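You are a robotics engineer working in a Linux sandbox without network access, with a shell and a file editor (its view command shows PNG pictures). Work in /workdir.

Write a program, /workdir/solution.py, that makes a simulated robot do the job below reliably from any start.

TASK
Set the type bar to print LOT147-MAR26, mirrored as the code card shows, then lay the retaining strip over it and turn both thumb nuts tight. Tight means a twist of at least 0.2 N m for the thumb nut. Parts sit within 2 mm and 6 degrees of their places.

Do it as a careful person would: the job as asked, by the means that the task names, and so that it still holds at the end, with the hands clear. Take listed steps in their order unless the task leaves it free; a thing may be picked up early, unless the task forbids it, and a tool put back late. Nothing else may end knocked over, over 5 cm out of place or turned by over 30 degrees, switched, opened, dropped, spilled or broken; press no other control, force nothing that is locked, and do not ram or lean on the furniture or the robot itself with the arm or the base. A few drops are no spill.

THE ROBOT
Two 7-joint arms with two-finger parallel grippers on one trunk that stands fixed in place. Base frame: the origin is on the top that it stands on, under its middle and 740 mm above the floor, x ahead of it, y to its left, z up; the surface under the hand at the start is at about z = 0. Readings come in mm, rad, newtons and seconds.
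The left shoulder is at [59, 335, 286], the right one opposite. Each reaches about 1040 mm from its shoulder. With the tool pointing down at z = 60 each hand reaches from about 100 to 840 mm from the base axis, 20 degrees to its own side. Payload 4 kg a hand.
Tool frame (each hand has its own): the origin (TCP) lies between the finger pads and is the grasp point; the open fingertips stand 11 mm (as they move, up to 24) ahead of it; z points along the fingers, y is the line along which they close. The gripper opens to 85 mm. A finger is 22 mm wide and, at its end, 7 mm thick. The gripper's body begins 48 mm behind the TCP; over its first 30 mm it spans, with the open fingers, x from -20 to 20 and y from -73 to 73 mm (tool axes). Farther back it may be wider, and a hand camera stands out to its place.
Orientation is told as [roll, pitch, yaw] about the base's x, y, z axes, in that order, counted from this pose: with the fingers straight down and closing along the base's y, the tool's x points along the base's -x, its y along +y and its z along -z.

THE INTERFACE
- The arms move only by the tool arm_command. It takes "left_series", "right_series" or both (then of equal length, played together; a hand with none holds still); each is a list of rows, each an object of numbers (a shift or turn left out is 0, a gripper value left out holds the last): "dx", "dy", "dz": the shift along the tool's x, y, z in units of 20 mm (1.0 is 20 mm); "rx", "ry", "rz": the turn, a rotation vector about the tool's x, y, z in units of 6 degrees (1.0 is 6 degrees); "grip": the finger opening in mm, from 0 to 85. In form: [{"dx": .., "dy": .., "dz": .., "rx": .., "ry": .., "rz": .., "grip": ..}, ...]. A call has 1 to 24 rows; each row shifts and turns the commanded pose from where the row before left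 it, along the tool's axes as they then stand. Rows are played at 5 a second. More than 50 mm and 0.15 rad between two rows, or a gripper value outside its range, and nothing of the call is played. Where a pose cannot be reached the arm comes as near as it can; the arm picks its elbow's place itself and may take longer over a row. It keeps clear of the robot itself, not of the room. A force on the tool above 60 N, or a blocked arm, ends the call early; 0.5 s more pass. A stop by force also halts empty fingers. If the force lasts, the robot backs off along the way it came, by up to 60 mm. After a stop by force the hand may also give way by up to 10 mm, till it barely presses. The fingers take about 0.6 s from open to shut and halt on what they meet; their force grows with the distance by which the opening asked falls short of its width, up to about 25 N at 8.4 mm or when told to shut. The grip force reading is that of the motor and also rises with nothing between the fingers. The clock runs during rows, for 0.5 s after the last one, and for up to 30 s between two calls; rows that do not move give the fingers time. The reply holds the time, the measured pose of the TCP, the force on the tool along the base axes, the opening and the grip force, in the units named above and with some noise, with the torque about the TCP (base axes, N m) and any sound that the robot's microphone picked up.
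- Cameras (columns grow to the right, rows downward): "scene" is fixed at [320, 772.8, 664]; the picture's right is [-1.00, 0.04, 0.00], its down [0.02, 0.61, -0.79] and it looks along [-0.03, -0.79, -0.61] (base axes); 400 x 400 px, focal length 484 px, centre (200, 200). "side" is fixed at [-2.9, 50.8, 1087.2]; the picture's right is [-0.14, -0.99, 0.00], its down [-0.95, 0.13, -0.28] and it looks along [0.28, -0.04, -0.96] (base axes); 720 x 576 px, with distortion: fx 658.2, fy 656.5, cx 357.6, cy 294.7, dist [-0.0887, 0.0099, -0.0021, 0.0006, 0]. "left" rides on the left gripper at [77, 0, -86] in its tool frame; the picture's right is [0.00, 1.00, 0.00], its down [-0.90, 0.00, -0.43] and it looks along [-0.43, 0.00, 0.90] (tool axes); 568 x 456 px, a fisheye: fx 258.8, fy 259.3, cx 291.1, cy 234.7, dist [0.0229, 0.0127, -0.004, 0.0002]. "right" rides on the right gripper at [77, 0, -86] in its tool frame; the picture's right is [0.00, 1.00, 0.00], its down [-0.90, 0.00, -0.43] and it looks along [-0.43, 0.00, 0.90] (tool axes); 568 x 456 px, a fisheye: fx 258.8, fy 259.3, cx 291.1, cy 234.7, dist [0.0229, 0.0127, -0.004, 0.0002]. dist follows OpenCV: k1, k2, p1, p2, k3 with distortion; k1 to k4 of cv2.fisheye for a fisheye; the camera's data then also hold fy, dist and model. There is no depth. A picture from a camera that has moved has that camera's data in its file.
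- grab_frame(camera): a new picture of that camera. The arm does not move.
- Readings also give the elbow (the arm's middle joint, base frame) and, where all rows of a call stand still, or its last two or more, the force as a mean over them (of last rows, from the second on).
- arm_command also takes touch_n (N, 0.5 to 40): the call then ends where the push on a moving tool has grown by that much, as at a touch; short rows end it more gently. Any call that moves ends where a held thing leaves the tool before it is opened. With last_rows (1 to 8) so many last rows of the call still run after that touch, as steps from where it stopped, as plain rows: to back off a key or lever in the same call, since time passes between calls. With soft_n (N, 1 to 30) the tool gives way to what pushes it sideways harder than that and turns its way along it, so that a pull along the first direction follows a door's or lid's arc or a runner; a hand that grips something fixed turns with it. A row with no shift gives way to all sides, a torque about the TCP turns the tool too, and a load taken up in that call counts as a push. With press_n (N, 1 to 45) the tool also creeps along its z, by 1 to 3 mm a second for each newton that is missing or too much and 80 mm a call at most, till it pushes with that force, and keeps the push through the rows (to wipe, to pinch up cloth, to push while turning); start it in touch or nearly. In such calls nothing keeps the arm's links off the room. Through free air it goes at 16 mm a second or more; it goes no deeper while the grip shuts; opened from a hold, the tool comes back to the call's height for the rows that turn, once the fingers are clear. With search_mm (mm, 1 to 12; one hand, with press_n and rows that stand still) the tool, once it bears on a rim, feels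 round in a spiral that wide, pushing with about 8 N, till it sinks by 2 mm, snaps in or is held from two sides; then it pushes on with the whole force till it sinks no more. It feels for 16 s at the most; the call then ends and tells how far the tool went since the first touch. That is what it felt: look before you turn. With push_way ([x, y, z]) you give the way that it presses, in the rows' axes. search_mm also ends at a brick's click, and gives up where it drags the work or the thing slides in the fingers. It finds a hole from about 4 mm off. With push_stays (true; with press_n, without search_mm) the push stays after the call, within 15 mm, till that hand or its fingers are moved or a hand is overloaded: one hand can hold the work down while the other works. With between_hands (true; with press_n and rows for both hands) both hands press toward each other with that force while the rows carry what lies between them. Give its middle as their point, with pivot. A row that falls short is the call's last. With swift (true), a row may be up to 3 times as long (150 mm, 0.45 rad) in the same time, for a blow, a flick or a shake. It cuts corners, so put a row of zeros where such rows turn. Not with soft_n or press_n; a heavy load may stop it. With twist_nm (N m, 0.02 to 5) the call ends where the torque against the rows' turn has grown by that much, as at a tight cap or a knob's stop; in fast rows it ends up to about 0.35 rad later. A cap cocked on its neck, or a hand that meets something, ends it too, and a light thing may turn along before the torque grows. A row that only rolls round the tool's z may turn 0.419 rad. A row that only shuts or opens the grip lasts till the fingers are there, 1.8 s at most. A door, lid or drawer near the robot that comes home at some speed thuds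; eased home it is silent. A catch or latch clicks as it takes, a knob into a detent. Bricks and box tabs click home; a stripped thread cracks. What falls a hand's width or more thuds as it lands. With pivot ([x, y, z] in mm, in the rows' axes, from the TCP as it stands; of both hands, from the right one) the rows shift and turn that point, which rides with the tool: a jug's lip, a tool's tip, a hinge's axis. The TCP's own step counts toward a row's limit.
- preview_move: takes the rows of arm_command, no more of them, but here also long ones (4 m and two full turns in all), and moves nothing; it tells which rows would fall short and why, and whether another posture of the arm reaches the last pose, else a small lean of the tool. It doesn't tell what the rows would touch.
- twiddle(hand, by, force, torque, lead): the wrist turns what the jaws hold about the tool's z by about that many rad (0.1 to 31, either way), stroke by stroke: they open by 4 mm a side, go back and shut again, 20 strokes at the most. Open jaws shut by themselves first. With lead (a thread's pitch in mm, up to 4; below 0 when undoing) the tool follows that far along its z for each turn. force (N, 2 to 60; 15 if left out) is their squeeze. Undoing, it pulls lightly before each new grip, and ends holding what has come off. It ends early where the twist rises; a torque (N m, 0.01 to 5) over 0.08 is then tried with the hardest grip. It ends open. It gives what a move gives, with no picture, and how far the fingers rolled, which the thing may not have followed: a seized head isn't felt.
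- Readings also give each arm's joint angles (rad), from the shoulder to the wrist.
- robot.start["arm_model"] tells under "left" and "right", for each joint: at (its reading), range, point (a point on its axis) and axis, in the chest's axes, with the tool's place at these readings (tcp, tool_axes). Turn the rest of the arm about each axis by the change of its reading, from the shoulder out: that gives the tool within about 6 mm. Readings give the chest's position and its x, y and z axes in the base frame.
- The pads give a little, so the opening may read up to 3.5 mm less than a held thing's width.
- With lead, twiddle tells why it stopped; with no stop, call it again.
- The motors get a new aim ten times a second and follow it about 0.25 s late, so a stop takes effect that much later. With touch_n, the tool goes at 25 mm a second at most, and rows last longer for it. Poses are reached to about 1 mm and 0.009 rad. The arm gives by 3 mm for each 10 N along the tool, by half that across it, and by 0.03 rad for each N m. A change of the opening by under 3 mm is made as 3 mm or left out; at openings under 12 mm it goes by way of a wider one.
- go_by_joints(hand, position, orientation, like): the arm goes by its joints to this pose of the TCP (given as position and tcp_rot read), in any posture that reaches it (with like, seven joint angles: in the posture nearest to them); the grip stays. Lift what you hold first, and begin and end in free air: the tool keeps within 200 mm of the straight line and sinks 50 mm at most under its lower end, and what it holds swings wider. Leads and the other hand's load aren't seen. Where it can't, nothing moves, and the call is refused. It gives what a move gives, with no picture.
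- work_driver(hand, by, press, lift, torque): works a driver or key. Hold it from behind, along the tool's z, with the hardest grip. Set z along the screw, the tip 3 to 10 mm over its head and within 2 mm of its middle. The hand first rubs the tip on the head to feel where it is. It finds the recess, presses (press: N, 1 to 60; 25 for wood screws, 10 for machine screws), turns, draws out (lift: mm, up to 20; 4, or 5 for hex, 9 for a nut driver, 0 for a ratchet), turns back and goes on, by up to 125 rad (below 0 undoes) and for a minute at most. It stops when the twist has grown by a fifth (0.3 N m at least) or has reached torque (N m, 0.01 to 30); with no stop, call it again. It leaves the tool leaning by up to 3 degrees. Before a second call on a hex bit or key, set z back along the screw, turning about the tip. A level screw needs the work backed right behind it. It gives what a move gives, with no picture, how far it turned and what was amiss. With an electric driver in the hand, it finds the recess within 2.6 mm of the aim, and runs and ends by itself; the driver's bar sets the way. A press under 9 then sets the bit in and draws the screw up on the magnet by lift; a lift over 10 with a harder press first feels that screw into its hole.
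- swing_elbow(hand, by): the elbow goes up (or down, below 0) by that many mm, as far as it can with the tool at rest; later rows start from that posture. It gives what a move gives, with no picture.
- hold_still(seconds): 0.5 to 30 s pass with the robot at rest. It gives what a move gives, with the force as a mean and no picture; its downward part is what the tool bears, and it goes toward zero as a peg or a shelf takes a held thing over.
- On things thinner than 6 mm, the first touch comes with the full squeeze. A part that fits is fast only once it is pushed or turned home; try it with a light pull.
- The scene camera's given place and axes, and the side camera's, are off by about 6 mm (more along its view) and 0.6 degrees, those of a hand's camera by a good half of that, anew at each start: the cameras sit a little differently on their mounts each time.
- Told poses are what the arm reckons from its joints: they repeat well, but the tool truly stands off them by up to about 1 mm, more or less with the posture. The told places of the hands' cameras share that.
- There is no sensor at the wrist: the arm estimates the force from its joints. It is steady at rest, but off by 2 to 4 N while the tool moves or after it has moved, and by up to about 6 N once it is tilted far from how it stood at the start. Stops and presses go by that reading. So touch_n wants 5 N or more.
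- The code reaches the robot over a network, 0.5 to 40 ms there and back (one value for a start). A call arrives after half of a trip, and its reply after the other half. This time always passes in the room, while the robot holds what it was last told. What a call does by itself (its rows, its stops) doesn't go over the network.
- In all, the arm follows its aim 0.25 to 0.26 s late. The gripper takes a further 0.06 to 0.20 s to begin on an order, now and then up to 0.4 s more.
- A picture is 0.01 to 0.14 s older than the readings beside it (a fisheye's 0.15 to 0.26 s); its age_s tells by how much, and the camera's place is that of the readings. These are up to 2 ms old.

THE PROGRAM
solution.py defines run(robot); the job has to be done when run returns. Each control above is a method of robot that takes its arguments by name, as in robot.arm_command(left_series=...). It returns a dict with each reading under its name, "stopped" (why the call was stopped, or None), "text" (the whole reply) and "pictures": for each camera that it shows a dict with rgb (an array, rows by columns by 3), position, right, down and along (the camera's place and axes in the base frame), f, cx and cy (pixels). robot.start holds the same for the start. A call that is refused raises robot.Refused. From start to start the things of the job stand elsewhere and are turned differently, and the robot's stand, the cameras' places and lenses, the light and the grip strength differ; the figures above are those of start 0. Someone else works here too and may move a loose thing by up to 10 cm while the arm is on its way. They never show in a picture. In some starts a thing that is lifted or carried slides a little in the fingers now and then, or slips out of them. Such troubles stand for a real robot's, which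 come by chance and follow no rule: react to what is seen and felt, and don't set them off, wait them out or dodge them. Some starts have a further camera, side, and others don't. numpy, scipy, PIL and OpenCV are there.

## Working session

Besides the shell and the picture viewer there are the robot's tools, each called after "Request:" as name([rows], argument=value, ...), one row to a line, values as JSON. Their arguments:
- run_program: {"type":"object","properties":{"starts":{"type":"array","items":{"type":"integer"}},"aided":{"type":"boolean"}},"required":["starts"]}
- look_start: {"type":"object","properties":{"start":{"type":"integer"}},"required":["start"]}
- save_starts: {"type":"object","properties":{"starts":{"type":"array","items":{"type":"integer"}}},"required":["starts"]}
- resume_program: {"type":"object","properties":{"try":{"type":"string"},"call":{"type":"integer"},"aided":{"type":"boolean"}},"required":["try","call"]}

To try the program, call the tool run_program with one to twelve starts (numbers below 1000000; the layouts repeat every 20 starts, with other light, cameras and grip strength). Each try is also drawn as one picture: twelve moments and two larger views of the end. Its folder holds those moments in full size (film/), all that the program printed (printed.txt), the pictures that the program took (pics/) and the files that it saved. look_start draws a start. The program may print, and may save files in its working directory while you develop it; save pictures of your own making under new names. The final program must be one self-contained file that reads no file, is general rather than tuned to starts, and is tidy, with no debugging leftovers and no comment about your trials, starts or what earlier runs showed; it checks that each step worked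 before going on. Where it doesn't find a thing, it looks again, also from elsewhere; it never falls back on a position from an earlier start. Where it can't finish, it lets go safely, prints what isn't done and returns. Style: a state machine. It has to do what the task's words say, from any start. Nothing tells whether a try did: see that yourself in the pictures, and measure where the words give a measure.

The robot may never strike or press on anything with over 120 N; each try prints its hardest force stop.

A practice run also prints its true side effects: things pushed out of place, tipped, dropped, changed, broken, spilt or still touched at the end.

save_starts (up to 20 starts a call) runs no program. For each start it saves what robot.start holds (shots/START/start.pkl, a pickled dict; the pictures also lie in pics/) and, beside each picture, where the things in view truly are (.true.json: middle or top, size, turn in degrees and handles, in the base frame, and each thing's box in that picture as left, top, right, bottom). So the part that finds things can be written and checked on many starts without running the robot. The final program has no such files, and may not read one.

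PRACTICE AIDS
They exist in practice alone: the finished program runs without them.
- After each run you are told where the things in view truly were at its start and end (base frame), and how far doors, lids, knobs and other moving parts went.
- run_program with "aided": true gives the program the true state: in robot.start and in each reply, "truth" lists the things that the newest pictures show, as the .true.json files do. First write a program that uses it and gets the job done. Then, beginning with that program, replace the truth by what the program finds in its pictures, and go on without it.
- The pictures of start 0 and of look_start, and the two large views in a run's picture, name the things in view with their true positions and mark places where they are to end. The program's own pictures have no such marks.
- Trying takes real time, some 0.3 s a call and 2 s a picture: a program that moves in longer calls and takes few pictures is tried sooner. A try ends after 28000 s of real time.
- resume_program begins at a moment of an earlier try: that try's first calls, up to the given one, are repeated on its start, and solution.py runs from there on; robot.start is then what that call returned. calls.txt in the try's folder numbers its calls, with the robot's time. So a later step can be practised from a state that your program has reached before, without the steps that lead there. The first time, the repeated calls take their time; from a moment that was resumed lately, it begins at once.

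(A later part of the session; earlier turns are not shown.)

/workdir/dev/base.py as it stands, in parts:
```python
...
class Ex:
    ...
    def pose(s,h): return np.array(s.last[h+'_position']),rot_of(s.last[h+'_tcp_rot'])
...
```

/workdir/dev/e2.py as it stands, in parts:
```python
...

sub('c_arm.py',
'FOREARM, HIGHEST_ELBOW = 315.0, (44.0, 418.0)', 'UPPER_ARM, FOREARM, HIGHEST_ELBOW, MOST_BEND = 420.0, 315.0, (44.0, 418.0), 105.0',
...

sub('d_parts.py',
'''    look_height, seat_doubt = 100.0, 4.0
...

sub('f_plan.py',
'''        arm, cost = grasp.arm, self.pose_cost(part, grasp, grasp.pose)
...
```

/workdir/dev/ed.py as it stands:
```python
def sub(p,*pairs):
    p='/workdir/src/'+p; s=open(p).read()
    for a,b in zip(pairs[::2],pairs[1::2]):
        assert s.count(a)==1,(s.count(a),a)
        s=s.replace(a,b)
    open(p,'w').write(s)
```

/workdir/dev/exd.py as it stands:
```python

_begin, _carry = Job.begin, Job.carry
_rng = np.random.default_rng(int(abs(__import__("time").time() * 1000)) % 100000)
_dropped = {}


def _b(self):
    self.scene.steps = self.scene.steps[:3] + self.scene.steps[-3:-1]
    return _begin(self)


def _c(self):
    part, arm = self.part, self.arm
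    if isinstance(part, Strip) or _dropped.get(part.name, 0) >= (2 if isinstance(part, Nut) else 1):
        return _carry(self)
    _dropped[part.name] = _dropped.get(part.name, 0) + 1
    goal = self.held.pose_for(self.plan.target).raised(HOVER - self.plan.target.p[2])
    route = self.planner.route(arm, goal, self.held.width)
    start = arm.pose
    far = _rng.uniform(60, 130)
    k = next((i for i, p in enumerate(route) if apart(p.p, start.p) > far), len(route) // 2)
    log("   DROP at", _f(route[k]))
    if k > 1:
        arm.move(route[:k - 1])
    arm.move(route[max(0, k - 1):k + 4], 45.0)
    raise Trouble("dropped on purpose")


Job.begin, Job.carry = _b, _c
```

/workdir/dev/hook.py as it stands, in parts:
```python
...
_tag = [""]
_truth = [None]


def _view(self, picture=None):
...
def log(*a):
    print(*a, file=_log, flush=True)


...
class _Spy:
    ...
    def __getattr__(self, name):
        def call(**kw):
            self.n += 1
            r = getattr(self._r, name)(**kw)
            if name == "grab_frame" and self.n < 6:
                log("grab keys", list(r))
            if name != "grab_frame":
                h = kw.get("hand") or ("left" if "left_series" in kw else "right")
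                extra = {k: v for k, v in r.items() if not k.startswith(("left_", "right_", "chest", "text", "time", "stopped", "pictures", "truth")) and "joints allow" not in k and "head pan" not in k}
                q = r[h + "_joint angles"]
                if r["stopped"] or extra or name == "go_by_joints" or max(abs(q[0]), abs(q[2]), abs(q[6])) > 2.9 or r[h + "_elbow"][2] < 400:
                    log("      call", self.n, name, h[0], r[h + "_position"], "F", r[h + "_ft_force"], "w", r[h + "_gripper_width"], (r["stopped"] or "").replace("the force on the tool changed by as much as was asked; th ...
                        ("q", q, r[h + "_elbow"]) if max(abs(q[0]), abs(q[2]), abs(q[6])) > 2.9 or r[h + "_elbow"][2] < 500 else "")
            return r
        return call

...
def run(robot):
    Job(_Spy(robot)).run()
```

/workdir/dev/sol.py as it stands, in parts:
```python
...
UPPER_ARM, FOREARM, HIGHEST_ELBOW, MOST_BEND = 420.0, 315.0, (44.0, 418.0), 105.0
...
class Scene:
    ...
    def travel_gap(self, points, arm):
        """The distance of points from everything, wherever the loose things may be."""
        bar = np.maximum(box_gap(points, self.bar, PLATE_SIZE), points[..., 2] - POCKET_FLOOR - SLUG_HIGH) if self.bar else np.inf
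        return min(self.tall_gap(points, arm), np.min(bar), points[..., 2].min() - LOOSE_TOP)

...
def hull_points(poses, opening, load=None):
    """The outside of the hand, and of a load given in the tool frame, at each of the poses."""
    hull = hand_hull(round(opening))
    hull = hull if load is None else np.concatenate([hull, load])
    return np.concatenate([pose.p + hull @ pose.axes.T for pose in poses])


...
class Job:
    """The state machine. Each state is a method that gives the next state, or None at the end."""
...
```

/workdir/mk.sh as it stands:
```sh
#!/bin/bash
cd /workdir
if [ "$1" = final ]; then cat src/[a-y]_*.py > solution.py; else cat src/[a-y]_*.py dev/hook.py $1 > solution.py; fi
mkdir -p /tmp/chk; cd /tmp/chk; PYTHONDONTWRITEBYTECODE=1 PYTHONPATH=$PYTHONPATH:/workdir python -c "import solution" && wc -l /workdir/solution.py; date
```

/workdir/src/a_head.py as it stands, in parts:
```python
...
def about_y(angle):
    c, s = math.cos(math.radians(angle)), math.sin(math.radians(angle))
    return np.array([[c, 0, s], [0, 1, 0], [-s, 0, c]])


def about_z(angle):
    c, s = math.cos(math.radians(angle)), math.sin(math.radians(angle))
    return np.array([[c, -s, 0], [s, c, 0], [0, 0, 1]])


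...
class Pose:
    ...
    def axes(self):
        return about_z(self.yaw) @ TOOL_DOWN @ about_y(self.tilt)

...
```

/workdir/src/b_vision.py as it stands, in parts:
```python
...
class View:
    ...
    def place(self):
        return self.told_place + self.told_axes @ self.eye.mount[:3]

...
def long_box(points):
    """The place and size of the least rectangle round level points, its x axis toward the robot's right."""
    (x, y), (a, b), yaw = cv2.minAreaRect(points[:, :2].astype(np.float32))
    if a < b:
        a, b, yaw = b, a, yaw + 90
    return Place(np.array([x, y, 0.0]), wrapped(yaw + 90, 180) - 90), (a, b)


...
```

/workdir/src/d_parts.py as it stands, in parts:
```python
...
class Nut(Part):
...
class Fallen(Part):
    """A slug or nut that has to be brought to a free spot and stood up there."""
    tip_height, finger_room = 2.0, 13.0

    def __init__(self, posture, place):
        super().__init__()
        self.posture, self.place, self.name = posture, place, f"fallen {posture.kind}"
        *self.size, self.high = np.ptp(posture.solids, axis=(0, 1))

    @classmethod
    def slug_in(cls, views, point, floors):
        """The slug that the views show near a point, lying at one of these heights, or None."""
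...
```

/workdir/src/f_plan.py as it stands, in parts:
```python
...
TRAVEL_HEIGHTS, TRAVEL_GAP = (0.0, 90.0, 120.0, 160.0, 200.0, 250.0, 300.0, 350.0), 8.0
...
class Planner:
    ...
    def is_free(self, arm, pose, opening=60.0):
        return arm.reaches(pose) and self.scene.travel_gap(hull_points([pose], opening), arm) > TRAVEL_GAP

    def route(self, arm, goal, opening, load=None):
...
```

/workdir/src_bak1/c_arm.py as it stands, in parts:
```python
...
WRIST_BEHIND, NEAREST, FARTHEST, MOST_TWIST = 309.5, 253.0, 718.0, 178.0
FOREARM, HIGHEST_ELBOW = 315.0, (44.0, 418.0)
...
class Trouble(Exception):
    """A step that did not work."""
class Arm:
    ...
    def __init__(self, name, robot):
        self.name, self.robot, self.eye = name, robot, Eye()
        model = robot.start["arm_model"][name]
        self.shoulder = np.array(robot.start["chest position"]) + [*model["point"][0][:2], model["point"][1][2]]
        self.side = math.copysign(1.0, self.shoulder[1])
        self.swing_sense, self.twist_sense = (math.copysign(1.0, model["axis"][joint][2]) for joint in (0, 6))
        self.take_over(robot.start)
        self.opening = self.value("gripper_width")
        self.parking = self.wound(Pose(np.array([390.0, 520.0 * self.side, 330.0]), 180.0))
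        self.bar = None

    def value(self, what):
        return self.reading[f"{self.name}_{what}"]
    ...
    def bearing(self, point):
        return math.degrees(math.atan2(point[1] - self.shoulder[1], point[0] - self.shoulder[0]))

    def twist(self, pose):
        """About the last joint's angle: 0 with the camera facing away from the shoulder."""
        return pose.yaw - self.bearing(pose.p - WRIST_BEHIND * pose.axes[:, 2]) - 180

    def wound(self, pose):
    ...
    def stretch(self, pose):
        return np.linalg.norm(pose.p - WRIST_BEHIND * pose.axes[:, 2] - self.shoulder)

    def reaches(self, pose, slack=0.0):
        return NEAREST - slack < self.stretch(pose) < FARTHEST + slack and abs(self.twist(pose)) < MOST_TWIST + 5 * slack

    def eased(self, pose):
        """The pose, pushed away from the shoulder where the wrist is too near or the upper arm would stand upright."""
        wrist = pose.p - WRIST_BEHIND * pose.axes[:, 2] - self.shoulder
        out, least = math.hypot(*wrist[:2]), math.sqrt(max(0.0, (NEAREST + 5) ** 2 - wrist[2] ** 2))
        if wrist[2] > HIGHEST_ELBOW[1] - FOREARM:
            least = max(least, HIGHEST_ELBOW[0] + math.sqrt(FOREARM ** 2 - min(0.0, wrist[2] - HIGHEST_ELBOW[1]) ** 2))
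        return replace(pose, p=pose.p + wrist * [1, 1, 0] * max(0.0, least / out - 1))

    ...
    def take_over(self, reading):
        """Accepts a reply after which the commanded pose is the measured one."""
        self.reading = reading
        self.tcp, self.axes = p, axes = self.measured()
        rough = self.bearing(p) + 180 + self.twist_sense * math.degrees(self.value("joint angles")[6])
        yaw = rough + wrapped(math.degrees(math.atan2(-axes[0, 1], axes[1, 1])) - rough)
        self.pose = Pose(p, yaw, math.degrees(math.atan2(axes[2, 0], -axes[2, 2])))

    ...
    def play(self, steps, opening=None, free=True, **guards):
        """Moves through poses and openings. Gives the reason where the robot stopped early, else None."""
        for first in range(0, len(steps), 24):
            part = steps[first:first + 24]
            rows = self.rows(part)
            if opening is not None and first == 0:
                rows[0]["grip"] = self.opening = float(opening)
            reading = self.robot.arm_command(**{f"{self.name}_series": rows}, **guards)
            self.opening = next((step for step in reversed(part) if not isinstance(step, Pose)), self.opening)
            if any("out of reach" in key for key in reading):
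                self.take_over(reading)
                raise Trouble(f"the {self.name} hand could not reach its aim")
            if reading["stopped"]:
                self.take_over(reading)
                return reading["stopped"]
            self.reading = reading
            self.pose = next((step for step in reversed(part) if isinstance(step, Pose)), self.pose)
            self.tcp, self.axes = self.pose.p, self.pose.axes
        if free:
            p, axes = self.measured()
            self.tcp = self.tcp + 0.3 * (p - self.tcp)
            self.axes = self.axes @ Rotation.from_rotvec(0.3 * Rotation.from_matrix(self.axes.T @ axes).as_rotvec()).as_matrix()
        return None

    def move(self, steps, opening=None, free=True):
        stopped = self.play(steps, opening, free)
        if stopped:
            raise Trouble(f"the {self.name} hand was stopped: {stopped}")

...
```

View /workdir/v/a.png

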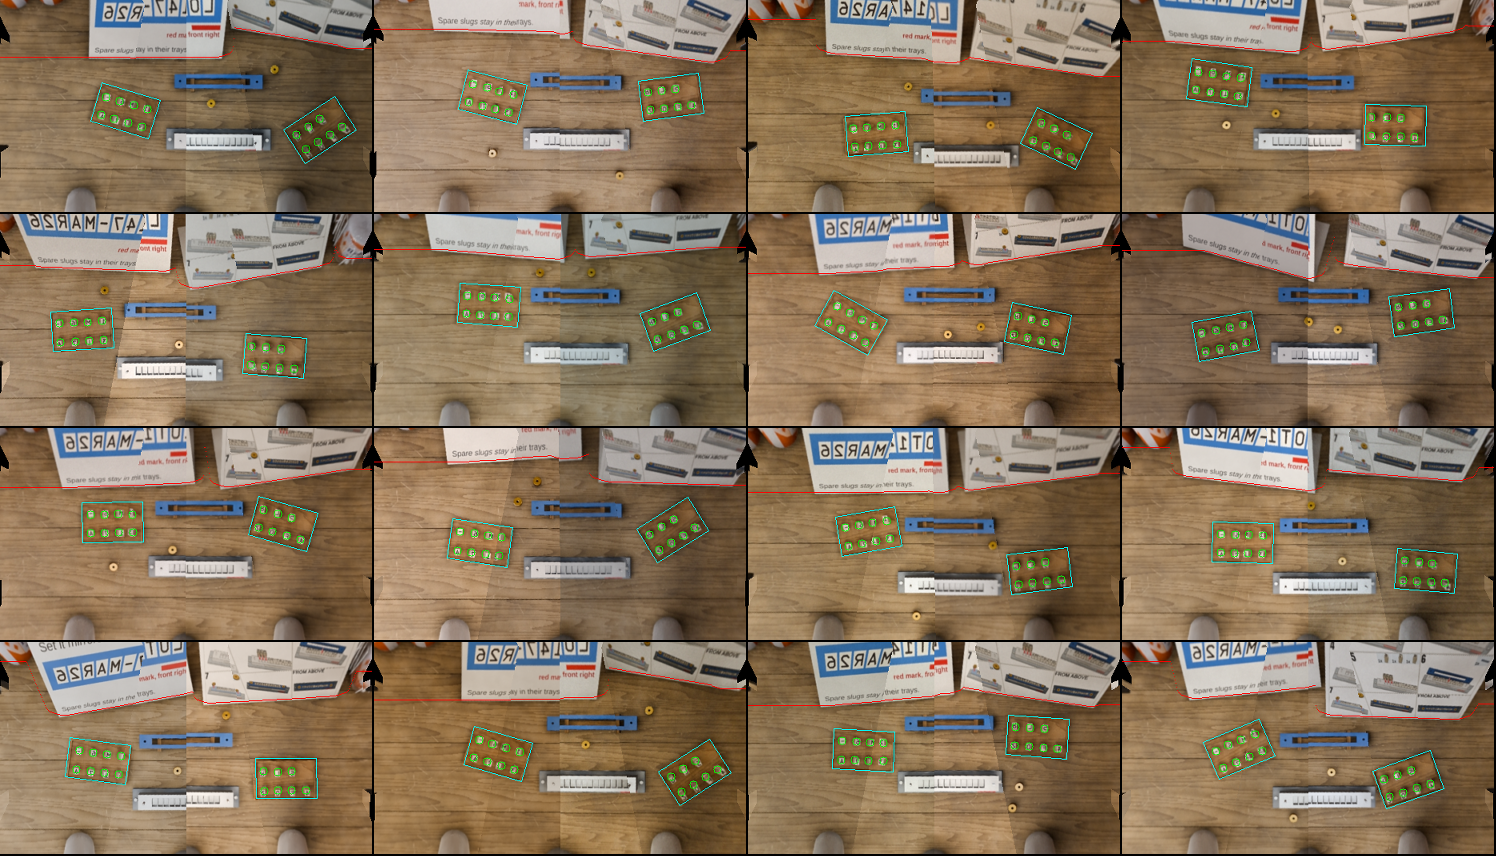

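```bash
cd /workdir/dev; cat > e3.py <<'E'
from ed import sub
sub('c_arm.py','''        self.bar = None

    def value''','''        self.bar, self.unreached = None, []

    def value''',
'''    def twist(self, pose):
        """About the last joint's angle: 0 with the camera facing away from the shoulder."""
        return pose.yaw - self.bearing(pose.p - WRIST_BEHIND * pose.axes[:, 2]) - 180
''','''    def wrist(self, pose):
        """The wrist's place, from the shoulder."""
        return pose.p - WRIST_BEHIND * pose.axes[:, 2] - self.shoulder

    def twist(self, pose):
        """About the last joint's angle: 0 with the camera facing away from the shoulder."""
        return pose.yaw - self.bearing(self.shoulder + self.wrist(pose)) - 180
''',
'''        return np.linalg.norm(pose.p - WRIST_BEHIND * pose.axes[:, 2] - self.shoulder)

    def bend(self, pose):
        """The angle between forearm and tool, with the elbow up."""
        wrist, stretch = pose.p - WRIST_BEHIND * pose.axes[:, 2] - self.shoulder, self.stretch(pose)
        dip = math.degrees(math.acos((FOREARM ** 2 + stretch ** 2 - UPPER_ARM ** 2) / (2 * FOREARM * stretch))
                           - math.asin(wrist[2] / stretch))
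        forearm = (about_z(self.bearing(wrist + self.shoulder)) @ about_y(dip))[:, 0]
        return math.degrees(math.acos(np.clip(forearm @ pose.axes[:, 2], -1, 1)))
''','''        return np.linalg.norm(self.wrist(pose))

    def elbow(self, pose):
        """The elbow's highest place, from the shoulder."""
        wrist, stretch = self.wrist(pose), self.stretch(pose)
        spread = np.clip((UPPER_ARM ** 2 + stretch ** 2 - FOREARM ** 2) / (2 * UPPER_ARM * stretch), -1, 1)
        rise = math.degrees(math.asin(wrist[2] / stretch) + math.acos(spread))
        return UPPER_ARM * (about_z(self.bearing(self.shoulder + wrist)) @ about_y(-rise))[:, 0]

    def bend(self, pose):
        """The angle between forearm and tool, with the elbow up."""
        return math.degrees(math.acos(np.clip((self.wrist(pose) - self.elbow(pose)) @ pose.axes[:, 2] / FOREARM, -1, 1)))
''',
'''    def eased(self, pose):
        """The pose, pushed away from the shoulder where the wrist is too near or the upper arm would stand upright."""
        wrist = pose.p - WRIST_BEHIND * pose.axes[:, 2] - self.shoulder
''','''    def has_failed_near(self, pose):
        return any(np.linalg.norm(pose.p - other.p) < 25 and abs(pose.yaw - other.yaw) < 25 for other in self.unreached)

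    def eased(self, pose):
        """The pose, pushed away from the shoulder where the wrist is too near or the upper arm would stand upright."""
        wrist = self.wrist(pose)
''',
'''        for first in range(0, len(steps), 24):
            part = steps[first:first + 24]
''','''        tilted = not guards and any(isinstance(step, Pose) and abs(step.tilt) > 20 for step in steps)
        count = 3 if tilted else 24
        for first in range(0, len(steps), count):
            part = steps[first:first + count]
''',
'''                self.take_over(reading)
                raise Trouble(f"the {self.name} hand could not reach its aim")
''','''                self.take_over(reading)
                self.unreached.append(self.pose)
                raise Trouble(f"the {self.name} hand could not reach its aim")
''',
'''            self.tcp, self.axes = self.pose.p, self.pose.axes
        if free:
''','''            self.tcp, self.axes = self.pose.p, self.pose.axes
            if free and not guards:
                self.keep_elbow_up()
        if free:
''',
'''    def move(self, steps''','''    def keep_elbow_up(self):
        """Left to itself the elbow may sink and swing out wide."""
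        sag = self.shoulder[2] + self.elbow(self.pose)[2] - self.value("elbow")[2]
        if sag > 60:
            self.reading = self.robot.swing_elbow(hand=self.name, by=float(sag))

    def move(self, steps''')
sub('f_plan.py','''        return arm.reaches(pose) and self.scene.travel_gap(hull_points([pose], opening), arm) > TRAVEL_GAP
''','''        return (arm.reaches(pose) and not arm.has_failed_near(pose)
                and self.scene.travel_gap(hull_points([pose], opening), arm) > TRAVEL_GAP)
''')
sub('d_parts.py','''        *self.size, self.high = np.ptp(posture.solids, axis=(0, 1))
''','''        *self.size, self.high = np.ptp(posture.solids, axis=(0, 1))
        self.tip_height = 7.5 if posture.kind == "slug" else Nut.tip_height
''','''    tip_height, finger_room = 2.0, 13.0
''','''    finger_room = 13.0
''')
s=open('hook.py').read()
s=s.replace('''                q = r[h + "_joint angles"]
''','''                q = r[h + "_joint angles"]
                _elbows.append((h[0], *r[h + "_elbow"], *r[h + "_position"]))
                if name == "swing_elbow":
                    log("      swing", kw, r[h + "_elbow"], r[h + "_position"], r["text"][:0 if len(_elbows) > 400 else 200].replace("\\n", "|"))
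''').replace('_truth = [None]\n','_truth = [None]\n_elbows = []\n')
s=s.replace('''    Job(_Spy(robot)).run()
''','''    Job(_Spy(robot)).run()
    log("elbows right min y", min((e for e in _elbows if e[0] == "r"), key=lambda e: e[2]), "left max y", max((e for e in _elbows if e[0] == "l"), key=lambda e: e[2]))
''')
open('hook.py','w').write(s)
E
python e3.py; cd ..; for r in 015 020; do echo $r puts $(cat runs/${r}_*/log.txt | grep -c "put_in:slug") feel $(cat runs/${r}_*/log.txt | grep -c "it sank"); done; for s in 60 61 62 63; do grep -B3 -A4 "carry:slug" runs/020_start$s/log.txt | grep "in hand\|sank\|carry\|shifted" | sed 's/stopped in row.*touch/../' | cut -c1-150; done
```

```text
015 puts 134 feel 51
020 puts 8 feel 4
95 v32 t210 c0 r carry:slug L 
      call 100 arm_command r [214.5, -91.9, 61.7] F [0.5, -1.0, 0.4] w 18.1 ..': [0.1, -0.3, -10.8]} 
      in hand exp [346.5, -181.5, 0.1]@-179.7 moved [-1.74, -0.0, -0.0] 0.0 true [([345.0, -181.0, 17.0], 180.0, 0)]
      in hand exp [214.5, -76.8, 66.1]@-90.2 moved [-0.67, -0.0, -0.0] 0.0 true [([214.0, -77.0, 83.0], -91.0, 0)]
227 v69 t488 c0 r carry:slug O 
      in hand exp [314.6, 91.3, 0.0]@91.1 moved [0.0, 0.0, 0.0] 0.0 true [([315.0, 92.0, 17.0], 92.0, 0)]
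      in hand exp [214.8, -58.9, 66.0]@270.1 moved [0.71, -0.0, -0.0] 0.0 true [([215.0, -60.0, 83.0], -89.0, 0)]
325 v97 t688 c0 l carry:slug T 
      call 331 arm_command l [214.6, -55.5, 62.0] F [0.8, 0.1, 1.8] w 18.1 ..': [0.5, 0.6, -10.8]} 
81 v31 t180 c0 l carry:slug L 
      in hand exp [366.1, -159.9, 0.1]@-89.0 moved [0.09, 0.0, -0.0] 0.0 true [([365.0, -160.0, 17.0], -89.0, 0)]
      in hand exp [265.4, -176.0, 66.5]@-89.5 moved [-0.1, 0.04, -0.0] 0.0 true [([265.0, -176.0, 83.0], -89.0, 0)]
182 v59 t367 c0 r carry:slug O 
      in hand exp [366.4, -158.8, 0.3]@181.4 moved [0.53, -0.0, -0.0] 0.0 true [([366.0, -159.0, 17.0], -180.0, 0)]
      in hand exp [266.1, -158.7, 65.8]@269.9 moved [0.2, 0.24, -0.0] 0.0 true [([266.0, -159.0, 83.0], -91.0, 0)]
274 v85 t552 c0 r carry:slug T 
      call 279 arm_command r [266.0, -156.0, 62.3] F [-0.5, -2.5, 3.8] w 17.9 ..': [-0.1, 0.3, -10.7]} 
      in hand exp [264.9, -144.7, 65.3]@-89.7 moved [1.75, -0.0, -0.01] 0.0 true [([265.0, -145.0, 81.0], -90.0, 0)]
   !! Trouble('the slug L has shifted in the fingers')
115 v40 t271 c0 r carry:slug L 
      in hand exp [364.2, -80.6, 0.1]@270.7 moved [0.05, -0.0, 0.0] 0.0 true [([364.0, -80.0, 17.0], -89.0, 0)]
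      in hand exp [265.2, -143.9, 66.2]@270.2 moved [0.37, -0.08, 0.0] 0.0 true [([266.0, -144.0, 83.0], -90.0, 0)]
133 v44 t293 c0 r carry:slug L 
184 v61 t372 c0 r carry:slug O 
      call 189 arm_command r [265.2, -125.2, 63.8] F [-0.8, 1.3, 1.1] w 18.0 ..': [0.1, -0.8, 0.2]} 
```

```bash
cd /workdir/dev; grep -n "tray_points" *.py | grep -v "^sol.py\|^e3" ; cat tplan.py | head -40; cat tfall.py | head -40
```

```text
e2.py:279:''','''        self.bar, self.rest, self.tray_points = None, None, []
e2.py:292:        self.tray_points = self.tray_points or [speck for speck in self.specks
e2.py:318:''','''                 and all(apart(point, other) > 72 for other in self.tray_points)]
tplan.py:16:            sl=sc.slugs[NAMES[k[:-5]]]; sl.place=Place(np.array(t['centre'])-[0,0,17],t['yaw']); sc.tray_points.append(sl.place.p); sc.rest=sc.strip.place
from lib import *
import time
class R:
    Refused=KeyError
    def __init__(s,i): s.start=pickle.load(open(f'/workdir/shots/{i}/start.pkl','rb'))
def setup(i):
    s,V,T=start_views(i)
    for v in V: learn_colours(v)
    j=Job(R(i)); sc=j.scene
    st=np.array(T['retaining strip']['centre'])
    sc.bar=Place(np.array([st[0]-180,st[1],0.]),-90.); sc.strip.place=Place(np.array([st[0],st[1],12.]),-90.)
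    table = grid(*TABLE_HALF, CELL) + TABLE_MIDDLE
    sc.find_cards(V,table)
    for k,t in T.items():
        if 'slug' in k:
            sl=sc.slugs[NAMES[k[:-5]]]; sl.place=Place(np.array(t['centre'])-[0,0,17],t['yaw']); sc.tray_points.append(sl.place.p); sc.rest=sc.strip.place
    nn=sorted([t['centre'] for k,t in T.items() if 'nut' in k],key=lambda c:c[1])
    for n,c in zip(sc.nuts,nn): n.place=Place(np.array(c)-[0,0,6],-90.)
    for a in j.arms:
        a.bar=sc.bar
        def mv(steps,opening=None,free=True,a=a):
            prev=a.pose
            for st in steps:
                if isinstance(st,Pose):
                    assert np.linalg.norm(st.p-prev.p)<49.9 and math.hypot(st.yaw-prev.yaw,st.tilt-prev.tilt)<8.55,(prev,st)
                    prev=st; j.rows+=1; j.top=max(j.top,st.p[2])
            a.pose=prev
            if opening: a.opening=opening
        a.move=mv; a.straighten=lambda:None
    j.rows=0; j.top=0
    return j
if __name__=='__main__':
  for i in map(int,sys.argv[1:]) if sys.argv[1:] else range(20):
    j=setup(i); t0=time.time(); out=[]
    for arm in j.arms:
        j.use(arm); j.park(); j.travel(arm.eased(arm.wound(Pose(np.array([340,150*arm.side,290.]),90*arm.side))),85); j.travel(arm.eased(arm.wound(Pose(np.array([340,380*arm.side,290.]),90*arm.side))),85)
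    for arm in j.arms[::-1]:
        j.use(arm)
        for y,yaw in [(110, 90 * arm.side), (-20, 90 * arm.side), (-20, 180), (-90, -90 * arm.side)]:
            try: j.travel(arm.eased(arm.wound(Pose(j.scene.bar.p + [0.0, y * arm.side, 115.0], yaw))),60)
from tplan import *
rng=np.random.default_rng(int(sys.argv[1]) if sys.argv[1:] else 0)
for i in range(20):
    j=setup(i); sc=j.scene; out=[]; t0=time.time()
    for arm in j.arms: j.use(arm); j.park()
    for k in range(5):
        po=(SLUG_POSTURES[1:]+[NUT_UPSIDE_DOWN,SLUG_POSTURES[1]])[k]
        while True:
            p=np.array([rng.uniform(130,480),rng.uniform(-350,350),0]); f=Fallen(po,Place(p,rng.uniform(0,360)))
            if sc.low_gap(p,f)>20 and sc.card_gap(p)>30 and sc.robot_gap(p)>60: break
        try:
            plan=j.planner.plan(f,j.arm); a=j.planner.turning_arm(Fallen(po,plan.target),plan.grasp.arm)
            f=Fallen(po,plan.target); s=f'{k}:{plan.grasp.arm.name[0]}{a.name[0]}{np.round(plan.target.p[:2]-sc.bar.p[:2]).astype(int).tolist()}@{plan.target.yaw:.0f}'
            j.use(a)
            while not f.is_upright:
                g,nx,tn=f.turning(a); j.part=f; j.travel(g.pose.raised(30),40); a.pose=g.pose.raised(48); j.part,j.held=nx,tn; j.top=0; j.travel(tn.pose_for(tn.place).raised(16)); j.held=None; a.pose=tn.pose.raised(30); f=nx
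                s+=f' tw{a.twist(g.pose):.0f}>{a.twist(tn.pose):.0f}b{a.bend(g.pose):.0f}>{a.bend(tn.pose):.0f}'
            j.park(); out.append(s)
        except Trouble as e: out.append(f'{k}:!!{np.round(p)}{e}'); j.held=None; j.arm.pose=j.arm.parking
    print(i,'%.0fs'%(time.time()-t0),' | '.join(out))
for po in SLUG_POSTURES[1:]+[NUT_UPSIDE_DOWN]:
    f=Fallen(po,Place(np.zeros(3),0))
    while not f.is_upright:
        g,nx,tn=f.turning(j.arms[0]); print(f.posture.leans,np.round(f.size,1),round(f.high,1),np.round(g.pose.p,1),np.round(tn.pose.p,1),tn.pose.tilt); f=nx
```

```bash
cd /workdir/dev; python - <<'E'
s=open('tplan.py').read()
s=s.replace("sc.tray_points.append(sl.place.p); ","")
s=s.replace("    nn=sorted(","""    P=np.array([x.place.p for x in sc.slugs.values() if x.place is not None])
    for side in (1,-1):
        g=P[side*(P[:,1]-sc.bar.p[1])>0]
        if len(g)>3: sc.trays.append(long_box(g)[0])
    nn=sorted(""")
open('tplan.py','w').write(s)
E
(python tplan.py > /tmp/tp.txt 2>&1 &  python tfall.py 1 > /tmp/tf.txt 2>&1; wait); grep -c . /tmp/tp.txt /tmp/tf.txt; grep -o '!![^|]*' /tmp/tp.txt /tmp/tf.txt | cut -c1-150; tail -2 /tmp/tp.txt | cut -c1-300; cd ..; ./mk.sh dev/exd.py
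```

```text
/tmp/tp.txt:20
/tmp/tf.txt:26
18 2s 1055 L:r95>35 O:l-3>-30 T:l100>-31 1:l-76>-33 4:r111>30 7:l-93>-36 -:l-91>-37 M:l-87>-39 A:l-94>-41 R:r-90>25 2:l4>134 6:l93>132 ret:l-54>-36 rig:l-22>8 lef:r50>57
19 2s 1016 L:l22>-18 O:l19>-19 T:l111>-20 1:l-66>-20 4:r-25>-94t-15* 4:r68>31 7:l-83>-22 -:l-82>-23 M:l-77>-24 A:l-84>-25 R:l25>154c1.0 2:l27>153c1.2 6:l-77>-29 ret:l-41>-22 rig:l-109>18 lef:r18>56
1949 /workdir/solution.py
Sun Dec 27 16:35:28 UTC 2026
```

Request:
run_program(starts=[60,63,64,66], aided=true)

```text
start 60: the program ran to its end; ended at 915 s after 437 calls; force stops 0; side effects: none; picture: runs/021_start60/film.png
truly, at the start (base frame, mm): letter l slug middle [297.0, -284.0, 21.0], turned -86.0 degrees; letter o slug middle [239.0, -285.0, 21.0], turned -93.0 degrees; letter t slug middle [299.0, 251.0, 21.0], turned 84.0 degrees; figure one slug middle [351.0, 200.0, 21.0], turned -96.0 degrees; figure four slug middle [240.0, -373.0, 21.0], turned -91.0 degrees; figure seven slug middle [304.0, 295.0, 21.0], turned -101.0 degrees; dash slug middle [368.0, 331.0, 21.0], turned -92.0 degrees; letter m slug middle [356.0, 244.0, 21.0], turned -101.0 degrees; letter a slug middle [310.0, 339.0, 21.0], turned -94.0 degrees; letter r slug middle [296.0, -240.0, 21.0], turned 96.0 degrees; figure two slug middle [238.0, -241.0, 21.0], turned 94.0 degrees; figure six slug middle [362.0, 288.0, 21.0], turned -94.0 degrees; retaining strip middle [395.0, 0.0, 16.0], turned -90.0 degrees; thumb nut middle [304.0, 24.0, 6.0], turned 51.0 degrees; thumb nut middle [473.0, -123.0, 6.0], turned -83.0 degrees; code card middle [604.0, 205.0, 133.0], turned -80.0 degrees
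truly, at the end (base frame, mm): letter l slug middle [215.0, -93.0, 39.0], turned -90.0 degrees; letter o slug middle [215.0, -76.0, 39.0], turned -89.0 degrees; letter t slug middle [215.0, -59.0, 39.0], turned -90.0 degrees; figure one slug middle [351.0, 200.0, 21.0], turned -96.0 degrees; figure four slug middle [240.0, -373.0, 21.0], turned -91.0 degrees; figure seven slug middle [304.0, 295.0, 21.0], turned -101.0 degrees; dash slug middle [368.0, 331.0, 21.0], turned -92.0 degrees; letter m slug middle [356.0, 244.0, 21.0], turned -101.0 degrees; letter a slug middle [310.0, 339.0, 21.0], turned -94.0 degrees; letter r slug middle [296.0, -240.0, 21.0], turned 96.0 degrees; figure two slug middle [238.0, -241.0, 21.0], turned 94.0 degrees; figure six slug middle [362.0, 288.0, 21.0], turned -94.0 degrees; retaining strip middle [215.0, -1.0, 38.0], turned -90.0 degrees; thumb nut middle [304.0, 24.0, 6.0], turned 51.0 degrees; thumb nut middle [215.0, -124.0, 48.0], turned -54.0 degrees; figure five slug middle [298.0, -328.0, 21.0], turned -93.0 degrees
dropped on purpose
the slug L is not in its place
dropped on purpose
the slug O is not in its place
a slug has fallen
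dropped on purpose
the slug T is not in its place
the retaining strip has shifted in the fingers
dropped on purpose
the right thumb nut is not in its place
dropped on purpose
the right thumb nut is not in its place
Done: the type is set and clamped.

start 63: the program ran to its end; ended at 947 s after 430 calls; force stops 0; side effects: none; picture: runs/021_start63/film.png
truly, at the start (base frame, mm): letter l slug middle [287.0, -282.0, 21.0], turned -69.0 degrees; letter o slug middle [232.0, -300.0, 21.0], turned -76.0 degrees; letter t slug middle [345.0, 187.0, 21.0], turned 115.0 degrees; figure one slug middle [416.0, 171.0, 21.0], turned -65.0 degrees; figure four slug middle [259.0, -384.0, 21.0], turned -74.0 degrees; figure seven slug middle [327.0, 228.0, 21.0], turned -70.0 degrees; dash slug middle [363.0, 291.0, 21.0], turned -61.0 degrees; letter m slug middle [398.0, 211.0, 21.0], turned -70.0 degrees; letter a slug middle [310.0, 268.0, 21.0], turned -63.0 degrees; letter r slug middle [273.0, -240.0, 21.0], turned 113.0 degrees; figure two slug middle [218.0, -258.0, 21.0], turned 111.0 degrees; figure six slug middle [381.0, 251.0, 21.0], turned -63.0 degrees; retaining strip middle [395.0, -50.0, 16.0], turned -90.0 degrees; thumb nut middle [150.0, 48.0, 6.0], turned 151.0 degrees; thumb nut middle [293.0, -76.0, 6.0], turned -159.0 degrees; type leaflet middle [560.0, -271.0, 133.0], turned -92.0 degrees
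truly, at the end (base frame, mm): letter l slug middle [253.0, -223.0, 17.0], turned -72.0 degrees; letter o slug middle [232.0, -300.0, 21.0], turned -76.0 degrees; letter t slug middle [345.0, 187.0, 21.0], turned 115.0 degrees; figure one slug middle [416.0, 171.0, 21.0], turned -65.0 degrees; figure four slug middle [259.0, -384.0, 21.0], turned -74.0 degrees; figure seven slug middle [327.0, 228.0, 21.0], turned -70.0 degrees; dash slug middle [363.0, 291.0, 21.0], turned -61.0 degrees; letter m slug middle [398.0, 211.0, 21.0], turned -70.0 degrees; letter a slug middle [310.0, 268.0, 21.0], turned -63.0 degrees; letter r slug middle [273.0, -241.0, 21.0], turned 115.0 degrees; figure two slug middle [218.0, -258.0, 21.0], turned 111.0 degrees; figure six slug middle [381.0, 251.0, 21.0], turned -63.0 degrees; retaining strip middle [395.0, -50.0, 16.0], turned -90.0 degrees; thumb nut middle [150.0, 48.0, 6.0], turned 151.0 degrees; thumb nut middle [293.0, -76.0, 6.0], turned -159.0 degrees; figure five slug middle [301.0, -323.0, 21.0], turned -76.0 degrees
dropped on purpose
the slug L is not in its place
the slug L is not in sight
the slug L is not in sight
the slug L is not in sight
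the slug L is not in sight
the slug L is not in sight
the slug L is not in sight
the slug L is not in sight
the slug L is not in sight
the slug L is not in sight
the slug L is not in sight
the slug L is not in sight
the slug L is not in sight
the slug L is not in sight
the slug L is not in sight
the slug L is not in sight
the slug L is not in sight
the slug L is not in sight
the slug L is not in sight
the slug L is not in sight
the slug L is not in sight
the slug L is not in sight
the slug L is not in sight
the slug L is not in sight
Not done: the slug L is not in place, the slug O is not in place, the slug T is not in place, the retaining strip is not in place, the right thumb nut is not in place

start 64: the program ran to its end; ended at 314 s after 195 calls; force stops 0; side effects: none; picture: runs/021_start64/film.png
truly, at the start (base frame, mm): letter l slug middle [422.0, -317.0, 21.0], turned -79.0 degrees; letter o slug middle [365.0, -325.0, 21.0], turned -86.0 degrees; letter t slug middle [358.0, 199.0, 21.0], turned 77.0 degrees; figure one slug middle [404.0, 142.0, 21.0], turned -103.0 degrees; figure four slug middle [376.0, -412.0, 21.0], turned -84.0 degrees; figure seven slug middle [369.0, 242.0, 21.0], turned -108.0 degrees; dash slug middle [436.0, 270.0, 21.0], turned -99.0 degrees; letter m slug middle [415.0, 185.0, 21.0], turned -108.0 degrees; letter a slug middle [380.0, 285.0, 21.0], turned -101.0 degrees; letter r slug middle [416.0, -274.0, 21.0], turned 103.0 degrees; figure two slug middle [359.0, -281.0, 21.0], turned 101.0 degrees; figure six slug middle [425.0, 228.0, 21.0], turned -101.0 degrees; retaining strip middle [445.0, -50.0, 16.0], turned -90.0 degrees; thumb nut middle [221.0, 210.0, 6.0], turned -92.0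 degrees; thumb nut middle [152.0, -187.0, 6.0], turned -67.0 degrees; code card middle [692.0, 179.0, 133.0], turned -92.0 degrees
truly, at the end (base frame, mm): letter l slug middle [265.0, -143.0, 39.0], turned -90.0 degrees; letter o slug middle [365.0, -128.0, 11.0], turned 177.0 degrees; letter t slug middle [358.0, 199.0, 21.0], turned 77.0 degrees; figure one slug middle [404.0, 142.0, 21.0], turned -103.0 degrees; figure four slug middle [376.0, -412.0, 21.0], turned -84.0 degrees; figure seven slug middle [369.0, 242.0, 21.0], turned -108.0 degrees; dash slug middle [436.0, 270.0, 21.0], turned -99.0 degrees; letter m slug middle [415.0, 185.0, 21.0], turned -108.0 degrees; letter a slug middle [380.0, 285.0, 21.0], turned -101.0 degrees; letter r slug middle [416.0, -274.0, 21.0], turned 103.0 degrees; figure two slug middle [359.0, -281.0, 21.0], turned 101.0 degrees; figure six slug middle [425.0, 228.0, 21.0], turned -101.0 degrees; retaining strip middle [445.0, -50.0, 16.0], turned -90.0 degrees; thumb nut middle [221.0, 210.0, 6.0], turned -92.0 degrees; thumb nut middle [152.0, -187.0, 6.0], turned -67.0 degrees; strip rest middle [445.0, -50.0, 6.0], turned -90.0 degrees
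dropped on purpose
the slug L is not in its place
dropped on purpose
the slug O is not in its place
a slug has fallen
the right hand was stopped: stopped in row 1 (right hand): the held thing left the tool; the commanded pose is now the measured one
the right hand has no free way
the right hand has no free way
the right hand has no free way
the right hand has no free way
the right hand has no free way
the right hand has no free way
the right hand has no free way
the right hand has no free way
the right hand has no free way
the right hand has no free way
the right hand has no free way
the right hand has no free way
the right hand has no free way
the right hand has no free way
the right hand has no free way
the right hand has no free way
the right hand has no free way
the right hand has no free way
the right hand has no free way
Not done: the slug O is not in place, the slug T is not in place, the retaining strip is not in place, the right thumb nut is not in place

start 66: the program ran to its end; ended at 1297 s after 658 calls; force stops 0; side effects: none; picture: runs/021_start66/film.png
truly, at the start (base frame, mm): letter l slug middle [337.0, -244.0, 21.0], turned -88.0 degrees; letter o slug middle [279.0, -243.0, 21.0], turned -95.0 degrees; letter t slug middle [407.0, 256.0, 21.0], turned 84.0 degrees; figure one slug middle [459.0, 205.0, 21.0], turned -96.0 degrees; figure four slug middle [277.0, -331.0, 21.0], turned -93.0 degrees; figure seven slug middle [413.0, 300.0, 21.0], turned -101.0 degrees; dash slug middle [476.0, 336.0, 21.0], turned -92.0 degrees; letter m slug middle [465.0, 248.0, 21.0], turned -101.0 degrees; letter a slug middle [419.0, 343.0, 21.0], turned -94.0 degrees; letter r slug middle [338.0, -200.0, 21.0], turned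 94.0 degrees; figure two slug middle [280.0, -199.0, 21.0], turned 92.0 degrees; figure six slug middle [471.0, 292.0, 21.0], turned -94.0 degrees; retaining strip middle [445.0, 0.0, 16.0], turned -90.0 degrees; thumb nut middle [310.0, 248.0, 6.0], turned -137.0 degrees; thumb nut middle [346.0, 94.0, 6.0], turned -152.0 degrees; type leaflet middle [674.0, -239.0, 133.0], turned -82.0 degrees
truly, at the end (base frame, mm): letter l slug middle [265.0, -94.0, 39.0], turned -90.0 degrees; letter o slug middle [265.0, -77.0, 39.0], turned 91.0 degrees; letter t slug middle [265.0, -59.0, 39.0], turned -90.0 degrees; figure one slug middle [459.0, 205.0, 21.0], turned -96.0 degrees; figure four slug middle [277.0, -331.0, 21.0], turned -93.0 degrees; figure seven slug middle [413.0, 300.0, 21.0], turned -101.0 degrees; dash slug middle [476.0, 336.0, 21.0], turned -92.0 degrees; letter m slug middle [465.0, 248.0, 21.0], turned -101.0 degrees; letter a slug middle [419.0, 343.0, 21.0], turned -94.0 degrees; letter r slug middle [338.0, -200.0, 21.0], turned 94.0 degrees; figure two slug middle [266.0, -208.0, 21.0], turned 79.0 degrees; figure six slug middle [471.0, 292.0, 21.0], turned -94.0 degrees; retaining strip middle [265.0, -1.0, 38.0], turned -90.0 degrees; thumb nut middle [310.0, 248.0, 6.0], turned -137.0 degrees; thumb nut middle [265.0, -124.0, 48.0], turned 83.0 degrees; figure five slug middle [336.0, -288.0, 21.0], turned -95.0 degrees
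dropped on purpose
the slug L is not in its place
the slug L is not in sight
the slug L is not in sight
a slug has fallen
dropped on purpose
the slug O is not in its place
the slug O is not in sight
the slug O is not in sight
a slug has fallen
the fingers did not close on the fallen slug
a slug has fallen
dropped on purpose
the slug T is not in its place
dropped on purpose
the right thumb nut is not in its place
the right thumb nut lies upside down
dropped on purpose
the right thumb nut is not in its place
Done: the type is set and clamped.
```

```bash
cd /workdir; for s in 63 64; do echo == $s; grep -v "in hand exp\|sits \|calibrate\|unevenness\|strip \[" runs/021_start$s/log.txt | cut -c1-230 | head -$((s==63?22:48)); tail -1 runs/021_start$s/log.txt; done
```

```text
== 63
grab keys ['stopped', 'text', 'taken', 'truth', 'pictures']
29 v14 t85 c1 l search:slug L TMA-1367 specks 7 lumps []
32 v15 t93 c1 r search:slug L LOTMARF-1234567 specks 0 lumps []
35 v16 t108 c2 l find_part:slug L [287.0, -281.3, 4.0]@291.9 true [([287.0, -282.0, 21.0], -69.0, 0)]
41 v18 t114 c0 l pick_up:slug L [285.9, -278.5, 43.9]@111.9 final True w 17.9
   DROP at [238.6, -186.3, 100.0]@97.3
48 v19 t119 c0 l recover:slug L 
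51 v19 t122 c0 l check_seat:slug L [287.0, -281.3, 4.0]@291.9 true [([253.0, -223.0, 17.0], -72.0, 72)]
64 v25 t151 c1 l search:slug L TMA-1367 specks 6 lumps []
67 v26 t158 c1 r search:slug L OTMARF-1234567 specks 0 lumps []
70 v27 t161 c0 r recover:slug L 
81 v31 t185 c1 l search:slug L TMA-1367 specks 6 lumps []
83 v32 t193 c1 r search:slug L OTMARF-1234567 specks 0 lumps []
86 v33 t196 c0 r recover:slug L 
97 v37 t219 c1 l search:slug L TMA-1367 specks 6 lumps []
99 v38 t226 c1 r search:slug L OTMARF-1234567 specks 0 lumps []
102 v39 t229 c0 r recover:slug L 
113 v43 t252 c1 l search:slug L TMA-1367 specks 6 lumps []
115 v44 t259 c1 r search:slug L OTMARF-1234567 specks 0 lumps []
118 v45 t262 c0 r recover:slug L 
129 v49 t285 c1 l search:slug L TMA-1367 specks 6 lumps []
131 v50 t293 c1 r search:slug L OTMARF-1234567 specks 0 lumps []
elbows right min y ('r', 117.9, -375.9, 699.9, 390.5, -520.4, 330.3) left max y ('l', 133.1, 350.0, 700.1, 389.9, 520.6, 330.3)
== 64
grab keys ['stopped', 'text', 'taken', 'truth', 'pictures']
29 v14 t85 c1 l search:slug L TMA-1367 specks 7 lumps []
32 v15 t92 c1 r search:slug L LOTMARF-1234567 specks 0 lumps []
35 v16 t98 c2 r find_part:slug L [422.1, -317.8, 4.0]@279.9 true [([422.0, -317.0, 21.0], -79.0, 0)]
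39 v18 t104 c0 r pick_up:slug L [421.6, -314.9, 43.9]@279.9 final True w 18.0
   DROP at [375.2, -263.3, 92.8]@277.0
45 v19 t109 c0 r recover:slug L 
48 v19 t112 c0 r check_seat:slug L [422.1, -317.8, 4.0]@279.9 true [([422.0, -316.0, 21.0], -79.0, 0)]
61 v25 t135 c1 l search:slug L TMA-1367 specks 7 lumps []
63 v26 t143 c1 r search:slug L LOTMARF-1234567 specks 0 lumps []
66 v27 t148 c1 r find_part:slug L [421.8, -316.8, 4.0]@281.2 true [([422.0, -316.0, 21.0], -79.0, 0)]
70 v29 t154 c0 r pick_up:slug L [421.2, -313.9, 43.9]@281.2 final True w 18.0
75 v30 t158 c0 r carry:slug L 
      call 79 arm_command r [265.1, -141.3, 72.3] F [1.2, -0.9, -1.6] w 18.0 stopped in row 6 (right hand): TOUCH  
      call 80 arm_command r [265.4, -141.4, 61.8] F [-0.7, -0.7, 0.4] w 18.0 stopped in row 2 (right hand): it sank and bears again, or is held from two sides; the commanded pose is now the measured one {'the right tool went since
77 v31 t170 c0 r put_in:slug L 
82 v31 t171 c0 r check_seat:slug L [264.9, -143.3, 22.0]@-90.0 true [([265.0, -143.0, 39.0], -90.0, 0)]
84 v32 t176 c1 r find_part:slug O [364.8, -325.4, 4.0]@-86.7 true [([365.0, -325.0, 21.0], -86.0, 0)]
88 v34 t182 c0 r pick_up:slug O [364.7, -322.4, 43.9]@273.3 final True w 18.0
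   DROP at [317.0, -226.9, 96.5]@271.7
95 v35 t188 c0 r recover:slug O 
98 v35 t190 c0 r check_seat:slug O [364.8, -325.4, 4.0]@-86.7 true [([336.0, -302.0, 19.0], -57.0, 82)]
111 v41 t213 c1 l search:slug O LTMA-1367 specks 5 lumps []
113 v42 t220 c1 r search:slug O LTMARF-1234567 specks 1 lumps []
116 v43 t222 c1 r search:slug O LTMARF-1234567 specks 0 lumps [[346.0, -294.0]]
      silhouette 0.62 2 [336.9, -300.6, 4.0]@210.0
      silhouette 0.63 2 [336.9, -300.6, 4.0]@35.0
118 v44 t227 c4 r examine:slug O (97.76516601842533, 0.0) [336.9, -300.6, 4.0]@35.0 [370.9, -305.6, 110.0]@270.0 q [0.148, 0.339, 0.096, 2.225, -0.063, 0.583, 1.562] true [('letter o slug', [336.0, -302.0, 19.0], -57.0, 82), ('fig
124 v47 t238 c0 r pick_up:fallen slug [336.9, -300.6, 35.8]@215.0 final False w 13.9
      call 130 arm_command r [365.0, -109.6, 31.5] F [0.0, -1.2, 0.0] w 13.9 stopped in row 8 (right hand): TOUCH  
128 v47 t247 c0 r set_down:fallen slug (97.76516601842533, 0.0) [365.1, -110.0, 0.0]@-90.0 [365.1, -110.0, 61.5]@90.0 q [1.244, 0.703, 0.906, 2.098, -0.838, 0.752, -1.361] true []
132 v47 t263 c0 r turn_over:fallen slug (0.0,) [365.1, -110.0, 0.0]@-90.0 [365.1, -128.6, 72.2]@270.0t56 q [-0.017, 0.871, 0.22, 2.316, 1.7, -1.14, 0.066] true []
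      swing {'hand': 'right', 'by': 102.58897639093686} [152.1, -47.9, 585.0] [365.6, -100.2, 89.7] time: 269.8|left_position: [389.1, 519.7, 330.1]|left_tcp_rot: [0.004, 0.0, -3.138]|left_ft_force: [1.2, 0.2, 1.1]|left_ft_torque:
      call 151 swing_elbow r [365.6, -100.2, 89.7] F [-0.6, -3.5, -1.5] w 0.0  {'right hand out of reach, approached as far as the arm can': 'row 1'} 
      call 152 arm_command r [365.3, -99.4, 89.7] F [-0.1, -3.0, -2.3] w 0.0 stopped in row 1 (right hand): the held thing left the tool; the commanded pose is now the measured one  
   !! Trouble('the right hand was stopped: stopped in row 1 (right hand): the held thing left the tool; the commanded pose is now the measured one')
146 v47 t270 c0 r set_down:fallen slug (0.0,) [365.1, -110.0, 0.0]@-90.0 [365.3, -99.4, 89.7]@-90.1t-27 q [1.29, 0.796, 0.653, 1.728, 3.032, -1.075, -2.222] true []
152 v47 t274 c0 r recover:fallen slug 
   !! Trouble('the right hand has no free way')
155 v47 t276 c0 r recover:fallen slug 
   !! Trouble('the right hand has no free way')
157 v47 t278 c0 r recover:fallen slug 
   !! Trouble('the right hand has no free way')
159 v47 t280 c0 r recover:fallen slug 
   !! Trouble('the right hand has no free way')
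161 v47 t282 c0 r recover:fallen slug 
   !! Trouble('the right hand has no free way')
163 v47 t284 c0 r recover:fallen slug 
elbows right min y ('r', 102.9, -466.9, 681.0, 396.1, -389.9, 290.0) left max y ('l', 118.1, 375.2, 699.9, 389.9, 520.6, 330.6)
```

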